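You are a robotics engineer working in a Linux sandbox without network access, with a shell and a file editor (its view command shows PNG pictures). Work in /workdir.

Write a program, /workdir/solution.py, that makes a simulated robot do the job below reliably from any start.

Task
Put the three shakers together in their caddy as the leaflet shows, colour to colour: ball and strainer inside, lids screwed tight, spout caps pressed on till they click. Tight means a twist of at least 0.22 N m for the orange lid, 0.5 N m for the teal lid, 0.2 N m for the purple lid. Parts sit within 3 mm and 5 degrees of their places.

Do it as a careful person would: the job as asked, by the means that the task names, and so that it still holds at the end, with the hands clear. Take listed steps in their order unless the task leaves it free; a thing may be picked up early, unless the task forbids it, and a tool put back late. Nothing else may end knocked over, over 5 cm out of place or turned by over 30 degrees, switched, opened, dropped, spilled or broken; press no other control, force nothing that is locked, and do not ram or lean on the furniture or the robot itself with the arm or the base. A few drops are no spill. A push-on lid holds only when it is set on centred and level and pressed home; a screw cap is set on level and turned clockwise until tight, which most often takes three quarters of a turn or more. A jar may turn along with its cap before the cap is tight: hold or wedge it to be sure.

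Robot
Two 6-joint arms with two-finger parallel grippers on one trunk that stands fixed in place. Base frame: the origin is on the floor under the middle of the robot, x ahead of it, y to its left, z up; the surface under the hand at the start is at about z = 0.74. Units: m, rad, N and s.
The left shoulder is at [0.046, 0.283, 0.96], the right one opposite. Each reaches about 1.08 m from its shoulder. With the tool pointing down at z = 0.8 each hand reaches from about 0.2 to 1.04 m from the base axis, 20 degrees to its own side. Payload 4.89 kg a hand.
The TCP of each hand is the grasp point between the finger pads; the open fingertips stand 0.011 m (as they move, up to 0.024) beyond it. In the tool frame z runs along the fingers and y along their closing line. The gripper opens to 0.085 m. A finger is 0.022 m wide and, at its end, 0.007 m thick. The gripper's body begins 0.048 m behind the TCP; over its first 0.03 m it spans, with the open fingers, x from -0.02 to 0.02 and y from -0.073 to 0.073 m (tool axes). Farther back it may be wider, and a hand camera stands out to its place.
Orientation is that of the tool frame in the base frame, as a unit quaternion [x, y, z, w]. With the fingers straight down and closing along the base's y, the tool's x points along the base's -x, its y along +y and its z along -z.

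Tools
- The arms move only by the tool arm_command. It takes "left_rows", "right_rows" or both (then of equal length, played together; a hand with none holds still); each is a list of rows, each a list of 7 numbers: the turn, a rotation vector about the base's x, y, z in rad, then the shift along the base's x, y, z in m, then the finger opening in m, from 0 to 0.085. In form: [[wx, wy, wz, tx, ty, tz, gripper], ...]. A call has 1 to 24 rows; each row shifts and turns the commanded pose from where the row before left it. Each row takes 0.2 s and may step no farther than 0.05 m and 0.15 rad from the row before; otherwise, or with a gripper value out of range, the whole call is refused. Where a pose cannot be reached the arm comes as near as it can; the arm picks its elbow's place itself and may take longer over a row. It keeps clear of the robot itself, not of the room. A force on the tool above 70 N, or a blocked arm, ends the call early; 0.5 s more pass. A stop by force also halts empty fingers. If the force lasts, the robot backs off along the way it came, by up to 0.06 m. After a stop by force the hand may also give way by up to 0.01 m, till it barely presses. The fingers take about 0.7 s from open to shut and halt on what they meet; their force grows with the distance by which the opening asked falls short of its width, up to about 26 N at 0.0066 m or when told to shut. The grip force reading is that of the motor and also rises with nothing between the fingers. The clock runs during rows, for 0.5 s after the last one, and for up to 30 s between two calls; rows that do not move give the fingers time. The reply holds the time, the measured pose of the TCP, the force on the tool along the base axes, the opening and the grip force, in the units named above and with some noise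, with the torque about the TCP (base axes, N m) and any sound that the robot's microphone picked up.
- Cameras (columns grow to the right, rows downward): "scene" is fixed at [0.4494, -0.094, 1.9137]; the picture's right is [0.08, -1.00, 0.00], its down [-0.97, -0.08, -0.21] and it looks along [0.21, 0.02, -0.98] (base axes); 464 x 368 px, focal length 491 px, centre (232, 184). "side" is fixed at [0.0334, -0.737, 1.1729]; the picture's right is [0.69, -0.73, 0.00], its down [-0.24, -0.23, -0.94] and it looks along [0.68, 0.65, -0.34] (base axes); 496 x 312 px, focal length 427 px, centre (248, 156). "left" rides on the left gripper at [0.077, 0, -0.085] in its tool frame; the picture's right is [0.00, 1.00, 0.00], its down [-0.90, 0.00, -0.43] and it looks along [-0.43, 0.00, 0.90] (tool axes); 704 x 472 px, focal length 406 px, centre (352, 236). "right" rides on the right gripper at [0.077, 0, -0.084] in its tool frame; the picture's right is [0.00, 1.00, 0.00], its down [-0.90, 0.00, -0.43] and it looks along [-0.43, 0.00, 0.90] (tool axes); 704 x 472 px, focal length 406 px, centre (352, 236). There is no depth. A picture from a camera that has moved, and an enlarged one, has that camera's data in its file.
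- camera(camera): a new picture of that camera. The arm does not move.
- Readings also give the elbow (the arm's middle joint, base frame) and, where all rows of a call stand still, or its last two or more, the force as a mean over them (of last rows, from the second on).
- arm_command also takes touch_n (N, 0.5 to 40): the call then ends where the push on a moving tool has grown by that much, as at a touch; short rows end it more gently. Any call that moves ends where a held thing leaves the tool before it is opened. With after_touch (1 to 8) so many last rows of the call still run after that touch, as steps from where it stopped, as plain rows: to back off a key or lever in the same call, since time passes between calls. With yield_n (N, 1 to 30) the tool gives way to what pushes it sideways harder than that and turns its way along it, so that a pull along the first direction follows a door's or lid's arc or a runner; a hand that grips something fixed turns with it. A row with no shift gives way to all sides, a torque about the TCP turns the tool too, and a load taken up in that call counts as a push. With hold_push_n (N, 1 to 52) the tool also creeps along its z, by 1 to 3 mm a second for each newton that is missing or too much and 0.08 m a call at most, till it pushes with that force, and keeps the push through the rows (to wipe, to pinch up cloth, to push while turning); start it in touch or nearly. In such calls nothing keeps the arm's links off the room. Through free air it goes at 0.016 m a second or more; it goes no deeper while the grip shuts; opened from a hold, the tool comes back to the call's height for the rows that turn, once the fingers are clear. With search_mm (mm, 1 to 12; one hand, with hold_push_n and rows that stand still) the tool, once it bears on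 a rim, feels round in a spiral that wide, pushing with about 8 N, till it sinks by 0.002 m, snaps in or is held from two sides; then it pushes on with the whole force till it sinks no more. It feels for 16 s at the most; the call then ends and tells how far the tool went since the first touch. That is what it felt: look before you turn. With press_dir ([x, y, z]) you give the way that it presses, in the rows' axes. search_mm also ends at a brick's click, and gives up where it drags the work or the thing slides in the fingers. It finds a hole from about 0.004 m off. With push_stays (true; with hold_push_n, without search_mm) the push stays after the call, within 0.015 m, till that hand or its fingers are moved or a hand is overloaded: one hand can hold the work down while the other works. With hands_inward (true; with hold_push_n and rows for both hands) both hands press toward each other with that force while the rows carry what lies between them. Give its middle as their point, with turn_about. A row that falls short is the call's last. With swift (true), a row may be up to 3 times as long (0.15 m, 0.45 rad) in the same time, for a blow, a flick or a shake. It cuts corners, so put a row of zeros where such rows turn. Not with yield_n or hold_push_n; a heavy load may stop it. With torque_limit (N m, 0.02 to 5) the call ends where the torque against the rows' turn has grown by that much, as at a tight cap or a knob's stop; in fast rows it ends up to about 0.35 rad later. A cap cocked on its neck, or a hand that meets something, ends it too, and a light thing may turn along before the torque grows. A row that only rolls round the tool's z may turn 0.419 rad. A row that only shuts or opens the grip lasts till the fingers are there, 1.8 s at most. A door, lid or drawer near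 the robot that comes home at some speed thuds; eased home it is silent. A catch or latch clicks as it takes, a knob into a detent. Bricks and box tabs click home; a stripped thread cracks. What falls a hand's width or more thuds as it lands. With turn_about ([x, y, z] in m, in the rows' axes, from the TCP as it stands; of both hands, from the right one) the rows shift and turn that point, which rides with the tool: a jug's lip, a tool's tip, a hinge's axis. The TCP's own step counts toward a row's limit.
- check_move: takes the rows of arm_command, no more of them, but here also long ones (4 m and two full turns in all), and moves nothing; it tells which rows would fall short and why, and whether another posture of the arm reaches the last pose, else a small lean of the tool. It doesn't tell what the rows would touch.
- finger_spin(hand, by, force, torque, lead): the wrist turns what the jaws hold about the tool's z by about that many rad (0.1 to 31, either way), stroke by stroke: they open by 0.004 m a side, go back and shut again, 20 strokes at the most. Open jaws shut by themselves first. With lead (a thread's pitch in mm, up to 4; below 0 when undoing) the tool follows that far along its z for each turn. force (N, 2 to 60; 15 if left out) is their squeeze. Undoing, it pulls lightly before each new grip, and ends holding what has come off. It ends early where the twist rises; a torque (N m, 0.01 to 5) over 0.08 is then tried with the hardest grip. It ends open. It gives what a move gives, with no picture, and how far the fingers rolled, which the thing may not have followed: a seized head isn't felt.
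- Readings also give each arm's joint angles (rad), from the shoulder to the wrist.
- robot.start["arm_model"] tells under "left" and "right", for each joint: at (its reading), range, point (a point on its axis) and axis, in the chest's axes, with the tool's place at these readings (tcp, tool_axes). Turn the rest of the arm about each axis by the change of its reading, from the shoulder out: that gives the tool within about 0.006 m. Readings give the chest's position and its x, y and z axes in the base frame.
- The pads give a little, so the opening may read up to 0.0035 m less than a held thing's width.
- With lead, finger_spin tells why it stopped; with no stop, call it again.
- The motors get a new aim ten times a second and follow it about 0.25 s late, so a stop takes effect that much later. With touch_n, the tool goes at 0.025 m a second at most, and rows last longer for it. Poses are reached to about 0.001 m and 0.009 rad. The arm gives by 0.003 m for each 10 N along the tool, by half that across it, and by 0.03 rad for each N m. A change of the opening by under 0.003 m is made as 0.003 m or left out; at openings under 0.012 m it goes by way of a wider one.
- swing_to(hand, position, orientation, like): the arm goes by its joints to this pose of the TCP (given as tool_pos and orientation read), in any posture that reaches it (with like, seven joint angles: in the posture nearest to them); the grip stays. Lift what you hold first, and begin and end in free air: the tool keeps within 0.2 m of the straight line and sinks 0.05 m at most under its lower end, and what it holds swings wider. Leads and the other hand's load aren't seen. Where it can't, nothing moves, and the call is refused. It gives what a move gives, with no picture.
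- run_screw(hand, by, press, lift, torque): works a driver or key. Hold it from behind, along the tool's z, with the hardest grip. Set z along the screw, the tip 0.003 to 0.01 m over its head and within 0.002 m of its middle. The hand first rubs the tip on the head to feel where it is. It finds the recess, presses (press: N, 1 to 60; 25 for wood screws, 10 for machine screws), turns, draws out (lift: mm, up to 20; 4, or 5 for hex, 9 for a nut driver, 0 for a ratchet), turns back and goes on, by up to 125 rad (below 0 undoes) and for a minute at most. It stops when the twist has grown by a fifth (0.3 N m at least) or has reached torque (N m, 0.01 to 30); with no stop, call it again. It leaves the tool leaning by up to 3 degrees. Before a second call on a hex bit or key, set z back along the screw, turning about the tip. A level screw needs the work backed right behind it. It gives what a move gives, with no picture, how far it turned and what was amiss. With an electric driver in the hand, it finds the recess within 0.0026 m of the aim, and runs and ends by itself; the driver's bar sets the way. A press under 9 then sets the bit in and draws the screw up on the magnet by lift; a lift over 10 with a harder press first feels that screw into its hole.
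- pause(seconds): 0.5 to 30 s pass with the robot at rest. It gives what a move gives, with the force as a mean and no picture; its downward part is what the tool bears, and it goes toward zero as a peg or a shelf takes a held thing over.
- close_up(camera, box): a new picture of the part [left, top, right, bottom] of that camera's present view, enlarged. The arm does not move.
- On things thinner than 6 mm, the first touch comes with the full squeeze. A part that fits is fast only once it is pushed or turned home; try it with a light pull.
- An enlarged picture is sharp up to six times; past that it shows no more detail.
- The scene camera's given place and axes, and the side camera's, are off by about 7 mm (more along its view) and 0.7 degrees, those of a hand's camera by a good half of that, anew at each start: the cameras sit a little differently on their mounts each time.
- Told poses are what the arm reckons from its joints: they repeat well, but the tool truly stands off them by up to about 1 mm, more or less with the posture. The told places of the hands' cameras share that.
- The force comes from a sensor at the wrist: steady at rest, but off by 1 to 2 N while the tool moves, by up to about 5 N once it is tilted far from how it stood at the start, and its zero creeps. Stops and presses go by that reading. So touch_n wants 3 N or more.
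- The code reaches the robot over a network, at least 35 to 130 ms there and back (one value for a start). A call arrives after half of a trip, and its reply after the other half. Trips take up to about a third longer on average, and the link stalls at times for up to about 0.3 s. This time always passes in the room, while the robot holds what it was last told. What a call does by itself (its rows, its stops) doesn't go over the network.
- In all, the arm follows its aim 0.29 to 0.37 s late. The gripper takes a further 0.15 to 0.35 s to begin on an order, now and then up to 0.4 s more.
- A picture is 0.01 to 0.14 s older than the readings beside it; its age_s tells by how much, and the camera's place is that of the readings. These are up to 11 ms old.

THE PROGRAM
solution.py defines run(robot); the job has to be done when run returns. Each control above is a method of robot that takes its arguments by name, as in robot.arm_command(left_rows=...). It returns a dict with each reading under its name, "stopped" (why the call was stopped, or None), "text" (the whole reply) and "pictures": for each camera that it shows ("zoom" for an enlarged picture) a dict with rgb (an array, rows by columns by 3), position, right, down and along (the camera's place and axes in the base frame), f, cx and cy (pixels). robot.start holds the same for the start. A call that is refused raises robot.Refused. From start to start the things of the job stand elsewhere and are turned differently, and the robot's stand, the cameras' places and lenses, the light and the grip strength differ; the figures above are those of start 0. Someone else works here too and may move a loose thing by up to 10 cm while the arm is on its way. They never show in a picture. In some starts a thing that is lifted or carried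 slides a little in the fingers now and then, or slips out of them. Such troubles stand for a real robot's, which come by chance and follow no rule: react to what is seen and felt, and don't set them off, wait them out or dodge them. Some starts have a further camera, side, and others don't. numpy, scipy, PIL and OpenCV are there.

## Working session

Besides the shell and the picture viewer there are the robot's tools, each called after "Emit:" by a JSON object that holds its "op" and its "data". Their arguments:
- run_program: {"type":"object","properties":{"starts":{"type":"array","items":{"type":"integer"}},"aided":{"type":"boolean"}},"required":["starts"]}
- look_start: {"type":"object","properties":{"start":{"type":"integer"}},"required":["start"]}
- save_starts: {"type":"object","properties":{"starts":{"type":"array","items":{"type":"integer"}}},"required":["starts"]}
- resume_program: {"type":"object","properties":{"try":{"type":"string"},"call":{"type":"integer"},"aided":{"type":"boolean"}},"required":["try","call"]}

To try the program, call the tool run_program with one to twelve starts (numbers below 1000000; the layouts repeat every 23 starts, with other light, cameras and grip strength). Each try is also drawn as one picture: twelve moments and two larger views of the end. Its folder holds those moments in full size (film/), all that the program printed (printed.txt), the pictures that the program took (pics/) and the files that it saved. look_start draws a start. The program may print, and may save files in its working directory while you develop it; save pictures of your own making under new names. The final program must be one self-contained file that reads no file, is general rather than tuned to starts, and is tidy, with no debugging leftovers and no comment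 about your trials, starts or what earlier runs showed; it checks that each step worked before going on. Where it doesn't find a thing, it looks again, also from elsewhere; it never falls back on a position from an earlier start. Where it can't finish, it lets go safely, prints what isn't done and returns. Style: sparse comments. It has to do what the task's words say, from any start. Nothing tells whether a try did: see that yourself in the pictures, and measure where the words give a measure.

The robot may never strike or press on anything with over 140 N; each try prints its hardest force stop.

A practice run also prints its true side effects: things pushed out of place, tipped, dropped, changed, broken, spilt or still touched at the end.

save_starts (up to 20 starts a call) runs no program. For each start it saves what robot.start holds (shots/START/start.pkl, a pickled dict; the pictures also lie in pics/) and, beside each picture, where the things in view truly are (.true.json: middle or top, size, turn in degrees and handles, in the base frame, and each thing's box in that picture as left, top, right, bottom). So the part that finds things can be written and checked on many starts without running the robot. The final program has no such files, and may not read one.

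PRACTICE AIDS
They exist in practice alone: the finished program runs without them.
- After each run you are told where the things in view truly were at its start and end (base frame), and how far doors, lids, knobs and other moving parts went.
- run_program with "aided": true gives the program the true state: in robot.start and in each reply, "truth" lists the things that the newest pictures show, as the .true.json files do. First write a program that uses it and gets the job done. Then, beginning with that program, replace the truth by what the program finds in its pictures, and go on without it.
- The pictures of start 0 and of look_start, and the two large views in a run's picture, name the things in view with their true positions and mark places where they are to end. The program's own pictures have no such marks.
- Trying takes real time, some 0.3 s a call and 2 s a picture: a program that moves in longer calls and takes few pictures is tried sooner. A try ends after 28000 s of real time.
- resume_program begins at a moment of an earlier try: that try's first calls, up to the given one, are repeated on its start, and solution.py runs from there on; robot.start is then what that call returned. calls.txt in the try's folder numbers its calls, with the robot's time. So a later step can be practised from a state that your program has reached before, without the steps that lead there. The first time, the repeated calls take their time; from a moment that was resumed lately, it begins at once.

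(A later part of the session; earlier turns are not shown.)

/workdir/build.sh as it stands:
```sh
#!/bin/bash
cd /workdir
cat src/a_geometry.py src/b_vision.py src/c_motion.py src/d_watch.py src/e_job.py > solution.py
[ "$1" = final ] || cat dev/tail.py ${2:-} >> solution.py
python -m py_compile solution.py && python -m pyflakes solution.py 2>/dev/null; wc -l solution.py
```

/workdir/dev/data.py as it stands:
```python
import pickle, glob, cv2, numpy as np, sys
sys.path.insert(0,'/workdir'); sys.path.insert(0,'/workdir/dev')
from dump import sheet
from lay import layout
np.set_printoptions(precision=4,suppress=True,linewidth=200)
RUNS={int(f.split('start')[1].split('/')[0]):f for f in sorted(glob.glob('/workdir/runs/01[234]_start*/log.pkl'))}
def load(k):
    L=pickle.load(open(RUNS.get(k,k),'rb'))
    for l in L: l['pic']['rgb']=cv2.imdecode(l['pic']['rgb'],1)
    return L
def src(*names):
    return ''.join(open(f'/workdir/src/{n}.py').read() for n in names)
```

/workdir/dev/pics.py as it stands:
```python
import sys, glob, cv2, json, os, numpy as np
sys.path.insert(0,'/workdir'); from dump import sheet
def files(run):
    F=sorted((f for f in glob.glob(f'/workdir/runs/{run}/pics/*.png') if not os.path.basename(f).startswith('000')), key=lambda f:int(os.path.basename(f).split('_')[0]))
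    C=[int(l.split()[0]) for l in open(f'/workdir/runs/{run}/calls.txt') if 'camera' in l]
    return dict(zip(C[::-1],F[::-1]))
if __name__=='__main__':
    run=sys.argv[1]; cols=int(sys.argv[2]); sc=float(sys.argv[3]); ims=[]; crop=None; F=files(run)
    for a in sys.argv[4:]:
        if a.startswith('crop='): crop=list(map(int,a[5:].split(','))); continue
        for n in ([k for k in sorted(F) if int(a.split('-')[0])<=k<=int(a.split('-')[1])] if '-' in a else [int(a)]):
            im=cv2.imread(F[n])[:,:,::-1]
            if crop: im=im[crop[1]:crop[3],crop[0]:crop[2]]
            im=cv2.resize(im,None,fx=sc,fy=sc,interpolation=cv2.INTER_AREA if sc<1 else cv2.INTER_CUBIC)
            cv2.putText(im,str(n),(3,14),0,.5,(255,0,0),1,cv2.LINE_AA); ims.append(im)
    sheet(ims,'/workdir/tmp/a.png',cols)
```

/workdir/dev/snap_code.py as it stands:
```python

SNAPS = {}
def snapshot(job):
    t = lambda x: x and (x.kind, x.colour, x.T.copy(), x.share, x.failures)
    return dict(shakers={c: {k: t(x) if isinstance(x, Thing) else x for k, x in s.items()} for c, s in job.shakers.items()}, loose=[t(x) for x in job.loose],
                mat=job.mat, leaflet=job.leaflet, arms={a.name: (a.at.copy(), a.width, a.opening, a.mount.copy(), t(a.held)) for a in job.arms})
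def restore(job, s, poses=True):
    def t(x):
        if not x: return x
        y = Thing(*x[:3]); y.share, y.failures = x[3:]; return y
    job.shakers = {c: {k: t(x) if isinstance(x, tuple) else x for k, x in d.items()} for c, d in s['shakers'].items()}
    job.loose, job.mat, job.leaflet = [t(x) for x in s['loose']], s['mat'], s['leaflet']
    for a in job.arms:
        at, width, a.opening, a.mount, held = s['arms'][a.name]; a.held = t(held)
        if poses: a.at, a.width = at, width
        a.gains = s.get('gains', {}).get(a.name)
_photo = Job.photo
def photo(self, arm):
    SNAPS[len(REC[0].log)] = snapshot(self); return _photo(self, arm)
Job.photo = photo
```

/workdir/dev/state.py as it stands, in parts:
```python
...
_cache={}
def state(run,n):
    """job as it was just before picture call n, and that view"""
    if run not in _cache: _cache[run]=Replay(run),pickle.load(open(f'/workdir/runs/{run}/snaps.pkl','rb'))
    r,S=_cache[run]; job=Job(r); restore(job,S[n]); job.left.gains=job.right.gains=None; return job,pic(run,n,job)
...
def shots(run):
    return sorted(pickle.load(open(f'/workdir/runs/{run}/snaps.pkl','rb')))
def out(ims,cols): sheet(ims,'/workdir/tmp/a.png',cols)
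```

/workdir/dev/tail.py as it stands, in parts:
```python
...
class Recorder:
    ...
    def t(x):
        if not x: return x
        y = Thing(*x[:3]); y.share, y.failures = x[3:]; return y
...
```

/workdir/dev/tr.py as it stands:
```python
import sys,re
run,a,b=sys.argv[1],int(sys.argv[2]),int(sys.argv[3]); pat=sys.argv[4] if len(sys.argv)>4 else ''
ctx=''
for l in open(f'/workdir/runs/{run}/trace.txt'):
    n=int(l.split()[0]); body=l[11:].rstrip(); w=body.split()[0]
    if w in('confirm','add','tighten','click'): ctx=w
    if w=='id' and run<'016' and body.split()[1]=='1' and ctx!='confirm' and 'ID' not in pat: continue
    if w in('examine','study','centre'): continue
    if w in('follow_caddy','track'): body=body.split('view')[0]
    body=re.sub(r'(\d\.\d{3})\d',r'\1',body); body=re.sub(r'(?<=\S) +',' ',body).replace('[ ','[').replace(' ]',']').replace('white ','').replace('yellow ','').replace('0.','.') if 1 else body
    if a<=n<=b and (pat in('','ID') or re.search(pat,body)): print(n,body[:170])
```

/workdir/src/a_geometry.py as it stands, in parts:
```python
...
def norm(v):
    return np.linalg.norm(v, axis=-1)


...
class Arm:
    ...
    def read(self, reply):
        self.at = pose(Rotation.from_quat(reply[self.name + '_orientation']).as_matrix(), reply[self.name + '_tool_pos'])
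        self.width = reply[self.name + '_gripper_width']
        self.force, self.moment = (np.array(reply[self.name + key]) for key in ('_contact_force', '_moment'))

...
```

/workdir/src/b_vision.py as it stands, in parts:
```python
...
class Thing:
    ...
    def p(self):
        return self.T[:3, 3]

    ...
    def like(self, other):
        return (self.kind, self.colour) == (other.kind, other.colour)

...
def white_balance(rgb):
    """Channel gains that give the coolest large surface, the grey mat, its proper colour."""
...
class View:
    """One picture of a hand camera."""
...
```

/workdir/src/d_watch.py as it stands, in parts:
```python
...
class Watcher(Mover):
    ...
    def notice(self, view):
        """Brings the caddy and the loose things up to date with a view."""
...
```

Emit:
{"op": "run_program", "data": {"starts": [300011,299989,299993,299997]}}

```text
start 300011: the program ran to its end; ended at 1055 s after 552 calls; force stops 0; side effects: none; picture: runs/036_start300011/film.png
truly, at the start (base frame, m): shaker caddy middle [0.595, -0.12, 0.766], turned -90.0 degrees; orange shaker cup middle [0.814, 0.2, 0.795], turned -115.0 degrees; mixing ball middle [0.46, -0.441, 0.755], turned 116.0 degrees; white strainer middle [0.516, 0.074, 0.759], turned -177.0 degrees; teal shaker cup middle [0.691, 0.307, 0.803], turned -36.0 degrees; mixing ball middle [0.456, -0.34, 0.755], turned 28.0 degrees; white strainer middle [0.461, 0.174, 0.756], turned -12.0 degrees; purple shaker cup middle [0.506, 0.36, 0.795], turned -74.0 degrees; mixing ball middle [0.601, -0.568, 0.755], turned 103.0 degrees; white strainer middle [0.631, 0.413, 0.751], turned -96.0 degrees; orange lid middle [0.709, -0.578, 0.767], turned 97.0 degrees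; orange spout cap middle [0.649, -0.347, 0.757], turned 161.0 degrees; teal lid middle [0.803, -0.42, 0.762], turned -102.0 degrees; teal spout cap middle [0.508, -0.529, 0.757], turned 35.0 degrees; purple lid middle [0.505, -0.182, 0.77], turned -81.0 degrees; purple spout cap middle [0.394, -0.215, 0.749], turned -53.0 degrees
truly, at the end (base frame, m): shaker caddy middle [0.595, -0.12, 0.766], turned -90.0 degrees; orange shaker cup middle [0.597, -0.026, 0.809], turned 146.0 degrees; mixing ball middle [0.593, -0.122, 0.773], turned 18.0 degrees; white strainer middle [0.597, -0.121, 0.867], turned 74.0 degrees; teal shaker cup middle [0.596, -0.12, 0.809], turned 158.0 degrees; mixing ball middle [0.595, -0.217, 0.773], turned -100.0 degrees; white strainer middle [0.596, -0.025, 0.867], turned -133.0 degrees; purple shaker cup middle [0.596, -0.214, 0.809], turned 154.0 degrees; mixing ball middle [0.6, -0.025, 0.773], turned 45.0 degrees; white strainer middle [0.596, -0.215, 0.867], turned 123.0 degrees; orange lid middle [0.597, -0.026, 0.874], turned 139.0 degrees; orange spout cap middle [0.597, -0.026, 0.893], turned -168.0 degrees; teal lid middle [0.596, -0.12, 0.875], turned -95.0 degrees; teal spout cap middle [0.596, -0.12, 0.893], turned 39.0 degrees; purple lid middle [0.596, -0.214, 0.874], turned -66.0 degrees; purple spout cap middle [0.596, -0.214, 0.893], turned 13.0 degrees
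gain [2.347826086956522] [np.True_]
orange shaker: done, lid tight at 0.61 N m
teal shaker: done, lid tight at 0.92 N m
purple shaker: done, lid tight at 0.62 N m
[sim 1055 s, calls 553, pictures 124, real 1298 s, cpu 184 s]

start 299989: the program ran to its end; ended at 1135 s after 537 calls; force stops 0; side effects: none; picture: runs/036_start299989/film.png
truly, at the start (base frame, m): shaker caddy middle [0.745, -0.02, 0.766], turned -90.0 degrees; orange shaker cup middle [0.482, 0.203, 0.795], turned 119.0 degrees; mixing ball middle [0.835, -0.497, 0.755], turned 114.0 degrees; white strainer middle [0.637, -0.037, 0.759], turned 31.0 degrees; teal shaker cup middle [0.786, 0.51, 0.795], turned -52.0 degrees; mixing ball middle [0.817, -0.291, 0.763], turned -113.0 degrees; white strainer middle [0.632, 0.363, 0.759], turned 97.0 degrees; purple shaker cup middle [0.795, 0.199, 0.803], turned 39.0 degrees; mixing ball middle [0.608, -0.406, 0.755], turned -179.0 degrees; white strainer middle [0.631, 0.16, 0.759], turned 94.0 degrees; orange lid middle [0.878, -0.419, 0.77], turned -23.0 degrees; orange spout cap middle [0.7, -0.436, 0.757], turned -141.0 degrees; teal lid middle [0.92, -0.329, 0.767], turned -15.0 degrees; teal spout cap middle [0.576, -0.279, 0.749], turned 180.0 degrees; purple lid middle [0.605, -0.188, 0.767], turned 40.0 degrees; purple spout cap middle [0.827, -0.029, 0.757], turned -156.0 degrees
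truly, at the end (base frame, m): shaker caddy middle [0.745, -0.02, 0.766], turned -90.0 degrees; orange shaker cup middle [0.747, 0.075, 0.809], turned -85.0 degrees; mixing ball middle [0.748, -0.02, 0.773], turned -44.0 degrees; white strainer middle [0.747, 0.075, 0.867], turned -145.0 degrees; teal shaker cup middle [0.746, -0.019, 0.809], turned 118.0 degrees; mixing ball middle [0.746, -0.116, 0.773], turned 90.0 degrees; white strainer middle [0.747, -0.116, 0.867], turned -103.0 degrees; purple shaker cup middle [0.746, -0.116, 0.809], turned -144.0 degrees; mixing ball middle [0.747, 0.074, 0.773], turned 34.0 degrees; white strainer middle [0.746, -0.02, 0.867], turned -105.0 degrees; orange lid middle [0.747, 0.075, 0.874], turned 6.0 degrees; orange spout cap middle [0.747, 0.075, 0.893], turned -141.0 degrees; teal lid middle [0.746, -0.019, 0.875], turned 22.0 degrees; teal spout cap middle [0.746, -0.019, 0.893], turned 145.0 degrees; purple lid middle [0.746, -0.116, 0.874], turned 52.0 degrees; purple spout cap middle [0.746, -0.116, 0.893], turned 74.0 degrees
gain [2.347826086956522] [np.False_]
orange shaker: done, lid tight at 0.62 N m
teal shaker: done, lid tight at 0.90 N m
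purple shaker: done, lid tight at 0.91 N m
[sim 1135 s, calls 538, pictures 115, real 1393 s, cpu 191 s]

start 299993: the program ran to its end; ended at 1107 s after 543 calls; force stops 0; side effects: none; picture: runs/036_start299993/film.png
truly, at the start (base frame, m): shaker caddy middle [0.595, -0.07, 0.766], turned -90.0 degrees; orange shaker cup middle [0.637, 0.304, 0.803], turned -15.0 degrees; mixing ball middle [0.676, -0.032, 0.763], turned 133.0 degrees; white strainer middle [0.529, 0.115, 0.759], turned -166.0 degrees; teal shaker cup middle [0.523, 0.436, 0.795], turned 137.0 degrees; mixing ball middle [0.585, -0.451, 0.767], turned -57.0 degrees; white strainer middle [0.477, -0.049, 0.759], turned -126.0 degrees; purple shaker cup middle [0.66, 0.118, 0.803], turned 104.0 degrees; mixing ball middle [0.541, -0.248, 0.763], turned 91.0 degrees; white strainer middle [0.529, 0.31, 0.759], turned 14.0 degrees; orange lid middle [0.734, -0.525, 0.767], turned -171.0 degrees; orange spout cap middle [0.755, -0.394, 0.753], turned -44.0 degrees; teal lid middle [0.688, -0.275, 0.77], turned -90.0 degrees; teal spout cap middle [0.55, -0.355, 0.757], turned 12.0 degrees; purple lid middle [0.397, -0.261, 0.762], turned 88.0 degrees; purple spout cap middle [0.601, -0.241, 0.757], turned 96.0 degrees
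truly, at the end (base frame, m): shaker caddy middle [0.596, -0.07, 0.766], turned -90.0 degrees; orange shaker cup middle [0.597, 0.025, 0.809], turned 150.0 degrees; mixing ball middle [0.6, -0.165, 0.773], turned -42.0 degrees; white strainer middle [0.596, -0.07, 0.867], turned -15.0 degrees; teal shaker cup middle [0.596, -0.07, 0.809], turned -74.0 degrees; mixing ball middle [0.601, -0.074, 0.773], turned 153.0 degrees; white strainer middle [0.598, 0.025, 0.867], turned 44.0 degrees; purple shaker cup middle [0.597, -0.164, 0.809], turned -83.0 degrees; mixing ball middle [0.598, 0.019, 0.773], turned -68.0 degrees; white strainer middle [0.596, -0.164, 0.867], turned 170.0 degrees; orange lid middle [0.597, 0.025, 0.874], turned -158.0 degrees; orange spout cap middle [0.597, 0.025, 0.893], turned -52.0 degrees; teal lid middle [0.596, -0.07, 0.875], turned -64.0 degrees; teal spout cap middle [0.596, -0.07, 0.893], turned 5.0 degrees; purple lid middle [0.597, -0.164, 0.874], turned 70.0 degrees; purple spout cap middle [0.597, -0.164, 0.893], turned 58.0 degrees
gain [2.347826086956522] [np.False_]
the purple lid has moved
orange shaker: done, lid tight at 0.65 N m
teal shaker: done, lid tight at 0.88 N m
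purple shaker: done, lid tight at 0.67 N m
[sim 1107 s, calls 544, pictures 118, real 1345 s, cpu 181 s]

start 299997: the program ran to its end; ended at 1221 s after 609 calls; force stops 0; side effects: none; picture: runs/036_start299997/film.png
truly, at the start (base frame, m): shaker caddy middle [0.638, -0.121, 0.766], turned -89.0 degrees; orange shaker cup middle [0.546, -0.115, 0.803], turned 148.0 degrees; mixing ball middle [0.578, -0.43, 0.763], turned 39.0 degrees; white strainer middle [0.502, 0.211, 0.756], turned -98.0 degrees; teal shaker cup middle [0.823, 0.242, 0.795], turned 159.0 degrees; mixing ball middle [0.79, -0.404, 0.763], turned 23.0 degrees; white strainer middle [0.441, -0.004, 0.751], turned -1.0 degrees; purple shaker cup middle [0.668, 0.104, 0.803], turned 27.0 degrees; mixing ball middle [0.537, -0.274, 0.763], turned -70.0 degrees; white strainer middle [0.708, 0.289, 0.759], turned -170.0 degrees; orange lid middle [0.506, -0.435, 0.768], turned -92.0 degrees; orange spout cap middle [0.894, -0.529, 0.749], turned -172.0 degrees; teal lid middle [0.738, -0.309, 0.77], turned 116.0 degrees; teal spout cap middle [0.724, -0.417, 0.757], turned 17.0 degrees; purple lid middle [0.58, -0.627, 0.762], turned 73.0 degrees; purple spout cap middle [0.722, -0.147, 0.757], turned -142.0 degrees
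truly, at the end (base frame, m): shaker caddy middle [0.639, -0.12, 0.766], turned -90.0 degrees; orange shaker cup middle [0.639, -0.027, 0.809], turned 29.0 degrees; mixing ball middle [0.643, -0.217, 0.773], turned -49.0 degrees; white strainer middle [0.64, -0.12, 0.867], turned 117.0 degrees; teal shaker cup middle [0.64, -0.119, 0.809], turned 48.0 degrees; mixing ball middle [0.638, -0.126, 0.773], turned -73.0 degrees; white strainer middle [0.638, -0.027, 0.867], turned -143.0 degrees; purple shaker cup middle [0.641, -0.214, 0.809], turned -102.0 degrees; mixing ball middle [0.638, -0.033, 0.773], turned 172.0 degrees; orange lid middle [0.639, -0.027, 0.874], turned -32.0 degrees; orange spout cap middle [0.639, -0.027, 0.893], turned -163.0 degrees; teal lid middle [0.639, -0.119, 0.875], turned -162.0 degrees; teal spout cap middle [0.639, -0.119, 0.893], turned 12.0 degrees; purple lid middle [0.641, -0.214, 0.874], turned 158.0 degrees; purple spout cap middle [0.641, -0.214, 0.893], turned 155.0 degrees
gain [2.347826086956522] [np.False_]
orange shaker: done, lid tight at 0.81 N m
teal shaker: done, lid tight at 0.92 N m
purple shaker: done, lid tight at 0.61 N m
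[sim 1221 s, calls 610, pictures 143, real 1495 s, cpu 220 s]
```

```bash
cd /workdir && export OMP_NUM_THREADS=1 && python3 dev/tr.py 036_start299997 0 610 'strainer|lid' | grep -E "confirm|aim|lower|id [0-9]" | cut -c1-140 | head -40; cat tmp/t40.py | head -30
```

```text
187        id 2 <strainer [.440 -.005 .751] tilt .7 sh .76> lead 73
200    confirm right orange strainer
203      id 1 <strainer [.636 -.026 .868] tilt 1.3 sh .71> lead 40
207        id 2 <strainer [.502 .210 .756] tilt 14.8 sh .89> lead 79
220    confirm right teal strainer
223      id 1 <strainer [.637 -.121 .868] tilt 3.3 sh .64> lead 29
227        id 2 <strainer [.708 .288 .759] tilt .3 sh .88> lead 105
240    confirm right purple strainer
243      id 1 <strainer [.638 -.214 .868] tilt 1.6 sh .71> lead 40
247        id 2 <teal lid [.738 -.309 .770] tilt .4 sh .85> lead 89
260    confirm right teal lid
263      id 1 <teal lid [.639 -.121 .880] tilt .5 sh .82> lead 38
267        id 2 <purple lid [.579 -.627 .762] tilt .3 sh .85> lead 87
280    confirm right purple lid
283      id 1 <purple lid [.640 -.215 .880] tilt .5 sh .84> lead 40
287        id 2 <orange lid [.506 -.435 .767] tilt 11.1 sh .87> lead 93
300    confirm right orange lid
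303      id 1 <orange lid [.638 -.026 .880] tilt .5 sh .84> lead 40
import sys,re; sys.path.insert(0,'/workdir/dev')
from pics import *
ims=[]
for run in sys.argv[1:]:
    L=open(f'/workdir/runs/{run}/trace.txt').read().split('\n'); F=files(run)
    n=[int(l[:5]) for l in L if re.search(r'aim \w+ purple',l)]
    k=[i for i,l in enumerate(L) if re.search(r'confirm \w+ purple strainer',l)][-1]; a=int(L[k+1][:5]); print(L[k+1])
    b=[int(L[i+1][:5]) for i,l in enumerate(L) if re.search(r'aim \w+ purple',l) and 'lid' in L[i+2]][-1]
    for c in (a,b):
        im=cv2.imread(F[c])[:,:,::-1].copy(); cv2.putText(im,f'{run} {c}',(3,14),0,.5,(255,0,0),1,cv2.LINE_AA); ims.append(cv2.resize(im,None,fx=.8,fy=.8,interpolation=cv2.INTER_AREA))
sheet(ims,'/workdir/tmp/a.png',2)
```

```bash
cd /workdir && export OMP_NUM_THREADS=1 && python3 tmp/t40.py 036_start299997
```

```text
 243  511.1     id 1 <white strainer [ 0.638  -0.2147  0.868 ] tilt 1.6 sh 0.71> lead 40
```

View /workdir/tmp/a.png

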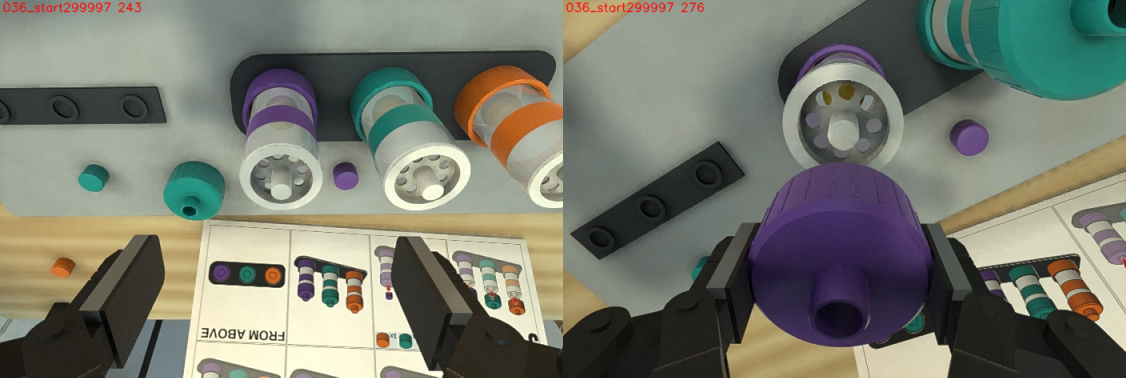

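```bash
cd /workdir && export OMP_NUM_THREADS=1 && cat > tmp/t57.py <<'E'
exec(open('/workdir/dev/state.py').read())
import sys
def view(run,n,job,g,force=None):
    r,S=_cache[run]; c=r.log[n][1]['camera']; arm=getattr(job,c); arm.at,arm.width=S[n]['arms'][c][:2]
    load=lambda k:dict(r.log[k][2]['pictures'][c],rgb=np.minimum(cv2.imread(r.F[k])[:,:,::-1]*g[c],254).round())
    if arm.gains is None:
        k=[k for k in sorted(S) if r.log[k][1]['camera']==c][0]; p=load(k); View(p,arm); arm.clip=(p['rgb'].max(2)>250).mean()
        if force==1: arm.dazzled=True; arm.gains=np.ones(3,np.float32)
        if force==0: arm.dazzled=False; arm.gains=white_balance(cv2.GaussianBlur(p['rgb'].astype(np.float32),(0,0),.7))
    return View(load(n),arm)
for run in sys.argv[1:]:
    S=shots(run); job,_=state(run,S[0]); r=_cache[run][0]
    end=int([l for l in open(f'/workdir/runs/{run}/trace.txt') if ' add cup' in l][0][:5])
    ref,_=state(run,[n for n in S if n>end][0]); ref=ref.loose
    N=[n for n in S if n<=end]
    med={c:np.median(cv2.imread(r.F[[k for k in S if r.log[k][1]['camera']==c][0]])) for c in ('left','right')}
    print(run,med,len(ref))
    for target,force in ((45,0),(125,0),(170,0),(170,1),(190,0),(190,1),(210,0),(210,1),(235,0),(235,1)):
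        job,_=state(run,[n for n in S if n>end][0]); job.loose=[]; job.left.gains=job.right.gains=None
        g={c:target/med[c] for c in med}
        for n in N[:1]+N[5:7]+N[-2:]: job.notice(view(run,n,job,g,force))
        ok=[t for t in ref if any(o.like(t) and norm(o.p-t.p)<.015 for o in job.loose)]
        false=[str(o) for o in job.loose if not any(o.like(t) and norm(o.p-t.p)<.015 for t in ref)]
        print(' ',target,force,'clip %.2f %.2f'%(job.left.clip,job.right.clip),'missed',[t.colour[0]+' '+t.kind[:3] for t in ref if t not in ok],'false',false,flush=True)
E
(python3 tmp/t57.py 034_start299990 034_start299994 > tmp/o1.txt 2>&1 & python3 tmp/t57.py 035_start300005 035_start300009 > tmp/o2.txt 2>&1; wait); cat tmp/o1.txt tmp/o2.txt
```

```text
034_start299990 {'left': np.float64(119.0), 'right': np.float64(120.0)} 14
  45 0 clip 0.00 0.00 missed [] false []
  125 0 clip 0.00 0.00 missed [] false []
  170 0 clip 0.11 0.08 missed [] false []
  170 1 clip 0.11 0.08 missed ['w str', 'w str', 'w str'] false []
  190 0 clip 0.16 0.19 missed ['w str', 'o cup', 't cup'] false []
  190 1 clip 0.16 0.19 missed ['w str', 'w str', 'w str'] false []
  210 0 clip 0.32 0.35 missed ['w str', 'w str', 'o cup', 't cup'] false []
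  210 1 clip 0.32 0.35 missed ['w str', 'w str', 'w str'] false []
  235 0 clip 0.52 0.57 missed ['p cup', 'w str', 'w str', 'o cup', 't cup'] false []
  235 1 clip 0.52 0.57 missed ['w str', 'w str', 'w str'] false []
034_start299994 {'left': np.float64(133.0), 'right': np.float64(121.0)} 14
  45 0 clip 0.00 0.00 missed ['t lid'] false ['teal lid']
  125 0 clip 0.00 0.00 missed ['t lid'] false ['teal lid']
  170 0 clip 0.09 0.10 missed ['t lid'] false ['teal lid']
  170 1 clip 0.09 0.10 missed ['t lid', 'w str', 'w str', 'w str'] false ['teal lid']
  190 0 clip 0.13 0.20 missed ['t lid', 'w str'] false ['teal lid']
  190 1 clip 0.13 0.20 missed ['t lid', 'w str', 'w str', 'w str'] false ['teal lid']
  210 0 clip 0.22 0.29 missed ['o cup', 't lid', 'w str'] false ['orange cap', 'teal lid']
  210 1 clip 0.22 0.29 missed ['t lid', 'w str', 'w str', 'w str'] false ['teal lid']
  235 0 clip 0.50 0.57 missed ['o cup', 't lid', 'w str', 'w str', 'w str'] false ['orange cap', 'teal lid']
  235 1 clip 0.50 0.57 missed ['t lid', 'w str', 'w str', 'w str'] false ['teal lid']
035_start300005 {'left': np.float64(138.0), 'right': np.float64(156.0)} 15
  45 0 clip 0.00 0.00 missed [] false []
  125 0 clip 0.00 0.00 missed [] false []
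  170 0 clip 0.19 0.21 missed [] false []
  170 1 clip 0.19 0.21 missed ['w str', 'w str', 'w str'] false []
  190 0 clip 0.42 0.37 missed [] false []
  190 1 clip 0.42 0.37 missed ['w str', 'w str', 'w str'] false []
  210 0 clip 0.49 0.49 missed [] false []
  210 1 clip 0.49 0.49 missed ['w str', 'w str', 'w str'] false []
  235 0 clip 0.53 0.60 missed ['w str'] false []
  235 1 clip 0.53 0.60 missed ['w str', 'w str', 'w str'] false []
035_start300009 {'left': np.float64(158.0), 'right': np.float64(142.0)} 15
  45 0 clip 0.00 0.00 missed [] false []
  125 0 clip 0.00 0.00 missed [] false []
  170 0 clip 0.09 0.06 missed [] false []
  170 1 clip 0.09 0.06 missed ['w str', 'w str', 'w str'] false []
  190 0 clip 0.13 0.13 missed [] false []
  190 1 clip 0.13 0.13 missed ['w str', 'w str', 'w str'] false []
  210 0 clip 0.37 0.36 missed ['w str', 'o cap'] false []
  210 1 clip 0.37 0.36 missed ['w str', 'w str', 'w str'] false []
  235 0 clip 0.52 0.53 missed ['o cup', 'w str', 'w str', 'o cap'] false ['orange cap']
  235 1 clip 0.52 0.53 missed ['w str', 'w str', 'w str'] false []
```

```bash
cd /workdir && export OMP_NUM_THREADS=1 && cat > tmp/t58.py <<'E'
exec(open('/workdir/dev/state.py').read())
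import glob,os
rows={}
for d in sorted(glob.glob('/workdir/runs/0[23]*_start*')):
    for c in ('left','right'):
        F=sorted(glob.glob(d+f'/pics/*_{c}.png'),key=lambda f:int(os.path.basename(f).split('_')[0]))
        if len(F)<6: continue
        rgb=cv2.GaussianBlur(cv2.imread(F[1])[:,:,::-1].astype(np.float32),(0,0),.7)
        rows[d.split('start')[1],c]=((rgb.max(2)>250).mean(),(rgb.min(2)>250).mean(),np.median(rgb),*white_balance(rgb),F[1])
R=sorted(rows.items(),key=lambda kv:-kv[1][0])
for k,v in R[:10]: print(k,np.round(v[:6],2))
A=np.array([v[:6] for k,v in R[1:]])
L=np.log(A[:,3:]); print(np.percentile(np.c_[L[:,0]-L[:,1],L[:,2]-L[:,1]],[0,2,16,50,84,98,100],axis=0).T)
out([cv2.resize(cv2.imread(v[6])[:,:,::-1],None,fx=.5,fy=.5,interpolation=cv2.INTER_AREA) for k,v in R[1:7]],3)
E
python3 tmp/t58.py
```

```text
('300011', 'right') [  0.77   0.57 254.35   1.07   1.2    1.  ]
('300003', 'left') [  0.2    0.05 160.74   1.     1.03   1.04]
('299997', 'right') [  0.19   0.   166.32   1.04   1.     1.07]
('300002', 'right') [  0.13   0.04 149.58   1.     1.02   1.08]
('270', 'right') [  0.1    0.04 159.44   1.     1.01   1.02]
('1026', 'right') [  0.09   0.03 150.51   1.03   1.02   1.  ]
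('273', 'left') [  0.09   0.01 184.93   1.     1.04   1.07]
('300005', 'right') [  0.09   0.   156.48   1.     1.09   1.17]
('50046', 'left') [  0.07   0.05 121.05   1.     1.03   1.08]
('274', 'left') [  0.07   0.05 162.12   1.17   1.12   1.  ]
[[-0.1873 -0.0799 -0.0407  0.0084  0.0446  0.0854  0.3534]
 [-0.1999 -0.1079 -0.0588 -0.0167  0.0399  0.0874  0.1277]]
```

View /workdir/tmp/a.png

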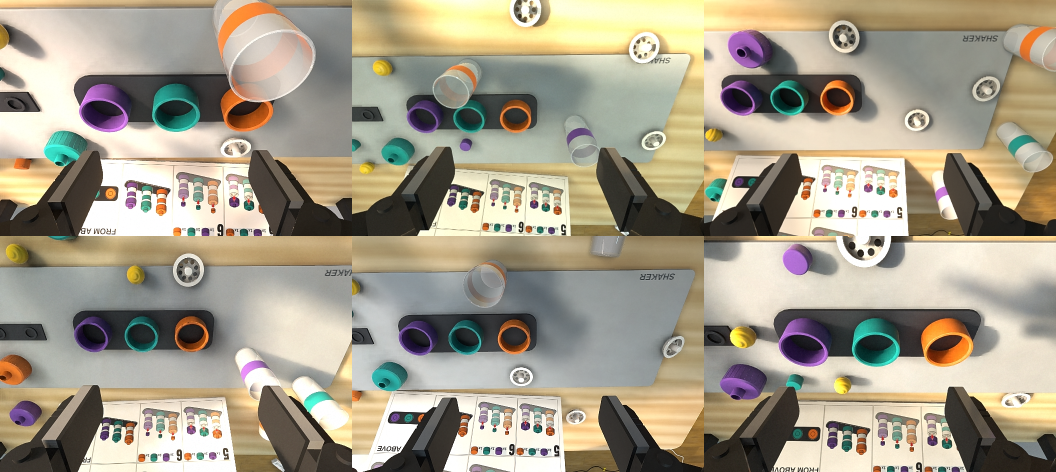

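```bash
cd /workdir && export OMP_NUM_THREADS=1 && python3 - <<'E'
s=open('tmp/t58.py').read()
s=s[:s.index('R=sorted')]+'''
R=sorted(rows.items(),key=lambda kv:-np.ptp(np.log(kv[1][3:6])))
ims=[]
for k,v in R[:6]:
    print(k,np.round(v[:6],2),v[6][14:]); im=cv2.resize(cv2.imread(v[6])[:,:,::-1],None,fx=.4,fy=.4,interpolation=cv2.INTER_AREA); ims+=[im,(im*np.array(v[3:6])).clip(0,255).astype(np.uint8)]
out(ims,4)
'''
open('tmp/t59.py','w').write(s)
E
python3 tmp/t59.py
```

```text
('22', 'left') [  0.02   0.   106.82   1.74   1.22   1.  ] 021_start22/pics/023_left.png
('264', 'right') [  0.02   0.   107.74   1.     1.21   1.37] 022_start264/pics/004_right.png
('300004', 'left') [  0.03   0.   107.69   1.     1.18   1.3 ] 035_start300004/pics/023_left.png
('1012', 'left') [  0.04   0.01 104.88   1.22   1.17   1.  ] 025_start1012/pics/023_left.png
('1013', 'right') [  0.     0.   130.29   1.21   1.13   1.  ] 026_start1013/pics/003_right.png
('50010', 'left') [  0.     0.   122.04   1.21   1.1    1.  ] 027_start50010/pics/023_left.png
```

View /workdir/tmp/a.png

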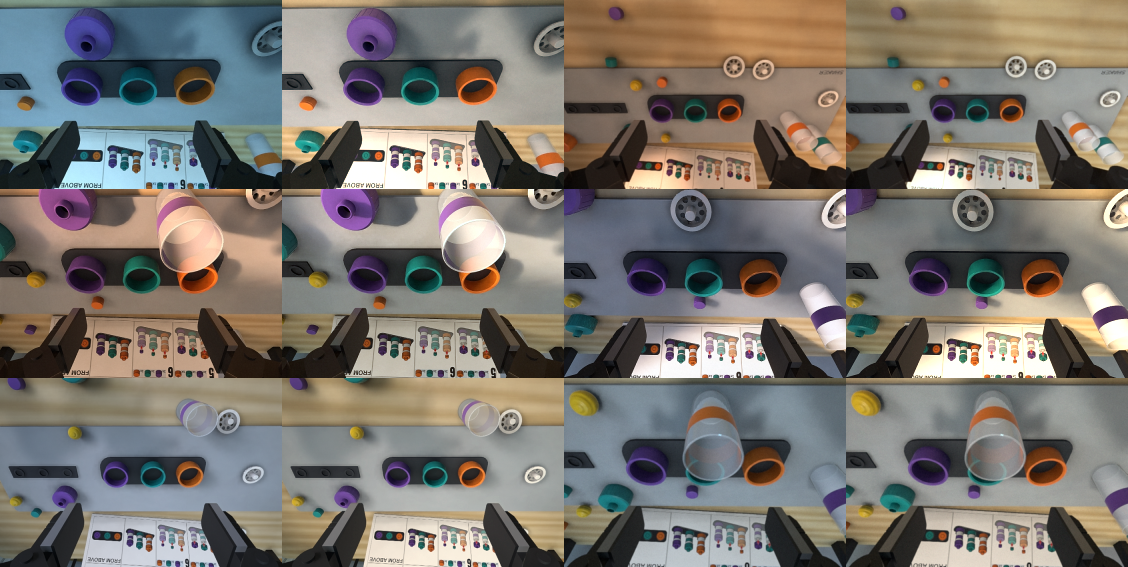

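Emit:
{"op": "save_starts", "data": {"starts": [400015,400038,400061,400084,400107,400130,400153,400176,400199,400222,400245,400268,400291,400314,400337,400360,400383,400406,400429,400452]}}

```text
shots/400015: start.pkl, pics/000_scene.true.json, pics/000_right.true.json, pics/000_left.true.json, pics/000_side.true.json
shots/400038: start.pkl, pics/000_scene.true.json, pics/000_right.true.json, pics/000_left.true.json, pics/000_side.true.json
shots/400061: start.pkl, pics/000_scene.true.json, pics/000_right.true.json, pics/000_left.true.json, pics/000_side.true.json
shots/400084: start.pkl, pics/000_scene.true.json, pics/000_right.true.json, pics/000_left.true.json, pics/000_side.true.json
shots/400107: start.pkl, pics/000_scene.true.json, pics/000_right.true.json, pics/000_left.true.json, pics/000_side.true.json
shots/400130: start.pkl, pics/000_scene.true.json, pics/000_right.true.json, pics/000_left.true.json, pics/000_side.true.json
shots/400153: start.pkl, pics/000_scene.true.json, pics/000_right.true.json, pics/000_left.true.json, pics/000_side.true.json
shots/400176: start.pkl, pics/000_scene.true.json, pics/000_right.true.json, pics/000_left.true.json, pics/000_side.true.json
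shots/400199: start.pkl, pics/000_scene.true.json, pics/000_right.true.json, pics/000_left.true.json, pics/000_side.true.json
shots/400222: start.pkl, pics/000_scene.true.json, pics/000_right.true.json, pics/000_left.true.json, pics/000_side.true.json
shots/400245: start.pkl, pics/000_scene.true.json, pics/000_right.true.json, pics/000_left.true.json, pics/000_side.true.json
shots/400268: start.pkl, pics/000_scene.true.json, pics/000_right.true.json, pics/000_left.true.json, pics/000_side.true.json
shots/400291: start.pkl, pics/000_scene.true.json, pics/000_right.true.json, pics/000_left.true.json, pics/000_side.true.json
shots/400314: start.pkl, pics/000_scene.true.json, pics/000_right.true.json, pics/000_left.true.json, pics/000_side.true.json
shots/400337: start.pkl, pics/000_scene.true.json, pics/000_right.true.json, pics/000_left.true.json, pics/000_side.true.json
shots/400360: start.pkl, pics/000_scene.true.json, pics/000_right.true.json, pics/000_left.true.json, pics/000_side.true.json
shots/400383: start.pkl, pics/000_scene.true.json, pics/000_right.true.json, pics/000_left.true.json, pics/000_side.true.json
shots/400406: start.pkl, pics/000_scene.true.json, pics/000_right.true.json, pics/000_left.true.json, pics/000_side.true.json
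shots/400429: start.pkl, pics/000_scene.true.json, pics/000_right.true.json, pics/000_left.true.json, pics/000_side.true.json
shots/400452: start.pkl, pics/000_scene.true.json, pics/000_right.true.json, pics/000_left.true.json, pics/000_side.true.json
```

```bash
cd /workdir && python3 -c "
import glob,cv2,numpy as np
print(400015%23)
for d in sorted(glob.glob('shots/4000*')+glob.glob('shots/400[1-9]??')):
    print(d[6:],[(int(np.median(im)),np.round(np.log(im.mean((0,1))[2]/im.mean((0,1))[0]),2).item()) for im in (cv2.imread(d+f'/pics/000_{c}.png') for c in ('left','right'))])
"
```

```text
22
400015 [(107, 0.14), (92, 0.14)]
400038 [(140, 0.11), (126, 0.15)]
400061 [(120, 0.11), (105, 0.06)]
400084 [(114, 0.28), (113, 0.24)]
400107 [(155, 0.19), (180, 0.06)]
400130 [(138, 0.2), (129, 0.17)]
400153 [(112, 0.1), (131, 0.06)]
400176 [(145, 0.23), (130, 0.13)]
400199 [(113, 0.31), (75, 0.21)]
400222 [(112, 0.24), (120, 0.23)]
400245 [(114, 0.13), (113, 0.15)]
400268 [(119, 0.18), (111, 0.09)]
400291 [(124, 0.13), (142, 0.03)]
400314 [(98, 0.24), (112, 0.18)]
400337 [(151, 0.08), (98, 0.06)]
400360 [(106, 0.28), (113, 0.17)]
400383 [(142, 0.23), (115, 0.13)]
400406 [(141, 0.16), (142, 0.02)]
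400429 [(119, 0.15), (131, 0.1)]
400452 [(130, 0.19), (117, 0.07)]
```

```bash
cd /workdir && cp -r src src_v9 && ./build.sh final && cp solution.py final_v2.py && diff <(cat src_v8/[a-e]_*.py) solution.py; grep -n "#" solution.py; grep -n "print\|open(\|import" solution.py; awk '{ if (length($0)>m) m=length($0) } END {print m}' solution.py
```

```text
1581 solution.py
147c147,148
<         self.opening, self.held, self.mount, self.gains, self.misses = OPEN, None, np.zeros(6), None, []
---
>         self.opening, self.held, self.misses = OPEN, None, []
>         self.mount, self.gains, self.dazzled = np.zeros(6), None, False
391c392,393
<             arm.gains = white_balance(rgb)
---
>             arm.dazzled = (rgb.max(2) > 250).mean() > 0.35
>             arm.gains = np.ones(3, np.float32) if arm.dazzled else white_balance(rgb)
438a441,444
>             if self.arm.dazzled and colour in ('orange', 'yellow'):
>                 # With red at its limit, the two look alike.
>                 either = (self.image[..., 0] > 240) * (a < 0.46) * ((b - 0.3) / 0.25).clip(0, 1)
>                 self.tones[colour] = np.maximum(self.tones[colour], either)
453c459
<         return lighter & (np.ptp(self.light, axis=2) < 0.33) & ((wood < 0.22) | (warmth < wood - 0.15))
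---
>         return lighter & (np.ptp(self.light, axis=2) < 0.33) & ((wood < 0.22) | (warmth < wood - 0.15)) & (not self.arm.dazzled)
470a477,478
>         if self.arm.dazzled and colour == 'orange':
>             found = [pixels for pixels in found if np.percentile(self.read(self.light, pixels) @ [1, -1, 0], 92) > 0.3]
483c491,492
<         if keep.sum() < max(40, 0.5 * toned.sum()) or norm(thing.p - self.eye) > 0.5 or thing.overturned:
---
>         washed = self.arm.dazzled and thing.colour == 'white'
>         if keep.sum() < max(40, 0.5 * toned.sum()) or norm(thing.p - self.eye) > 0.5 or thing.overturned or washed:
531a541,542
>         if self.arm.dazzled:
>             keep &= (sides != 0) | (np.min([self.read(self.image, pixels + k * normals) for k in (-2, 0, 2)], (0, 2)) < 245)
895a907,910
>     def looker(self, arm, kind):
>         """The arm that is to look in this one's stead: a dazzled camera hardly shows what is white or clear."""
>         return self.other(arm) if arm.dazzled and kind in ('cup', 'strainer') else arm
> 
1007,1009c1022,1026
<             arm = self.left if y > 0 else self.right
<             for view in self.looks(arm, self.on_mat(x, y), [(0.34, swing * arm.side, pitch)], OVERHEAD):
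<                 self.notice(view)
---
>             nearer = self.left if y > 0 else self.right
>             for arm in self.arms:
>                 if any(self.looker(nearer, part[0]) is arm for part in self.missing() - self.absent):
>                     for view in self.looks(arm, self.on_mat(x, y), [(0.34, swing * nearer.side, pitch)], OVERHEAD):
>                         self.notice(view)
1158c1175
<         views = self.study(arm, thing)
---
>         views = self.study(self.looker(arm, thing.kind), thing)
1268c1285
<                     + thing.failures + 5 * (not self.targets(arm, thing, colours)), arm, thing)
---
>                     + thing.failures + 2 * arm.dazzled + 5 * (not self.targets(arm, thing, colours)), arm, thing)
1330c1347
<         for view in self.looks(arm, self.seat(colour, kind, 2), ways):
---
>         for view in self.looks(self.looker(arm, kind), self.seat(colour, kind, 2), ways):
22:# ---------------------------------------------------------------- geometry
116:# ---------------------------------------------------------------- the arms
215:# ---------------------------------------------------------------- the things
369:# ---------------------------------------------------------------- seeing
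442:                # With red at its limit, the two look alike.
711:# ---------------------------------------------------------------- moving
877:# ---------------------------------------------------------------- keeping track
1084:# ---------------------------------------------------------------- handling
1086:# Ways to hold a part: its width there, the middle of that stretch along its axis, how far past that middle the
1087:# fingertips may go, how far they pass the axis, the largest angle between tool and axis (degrees), and a cost.
1255:# ---------------------------------------------------------------- the job
1257:# Heights of each part's middle over that of its well: where it begins to enter, where it first rests, and its place.
2:import itertools
4:import cv2
5:import numpy as np
6:from scipy import ndimage
7:from scipy.spatial.distance import cdist
8:from scipy.spatial.transform import Rotation, Slerp
1548:            print(trouble)
1574:            print(f'{colour} shaker:', 'not done: ' + ', '.join(undone) if undone else f'done, lid tight at {self.shakers[colour]["twist"]:.2f} N m')
150
```

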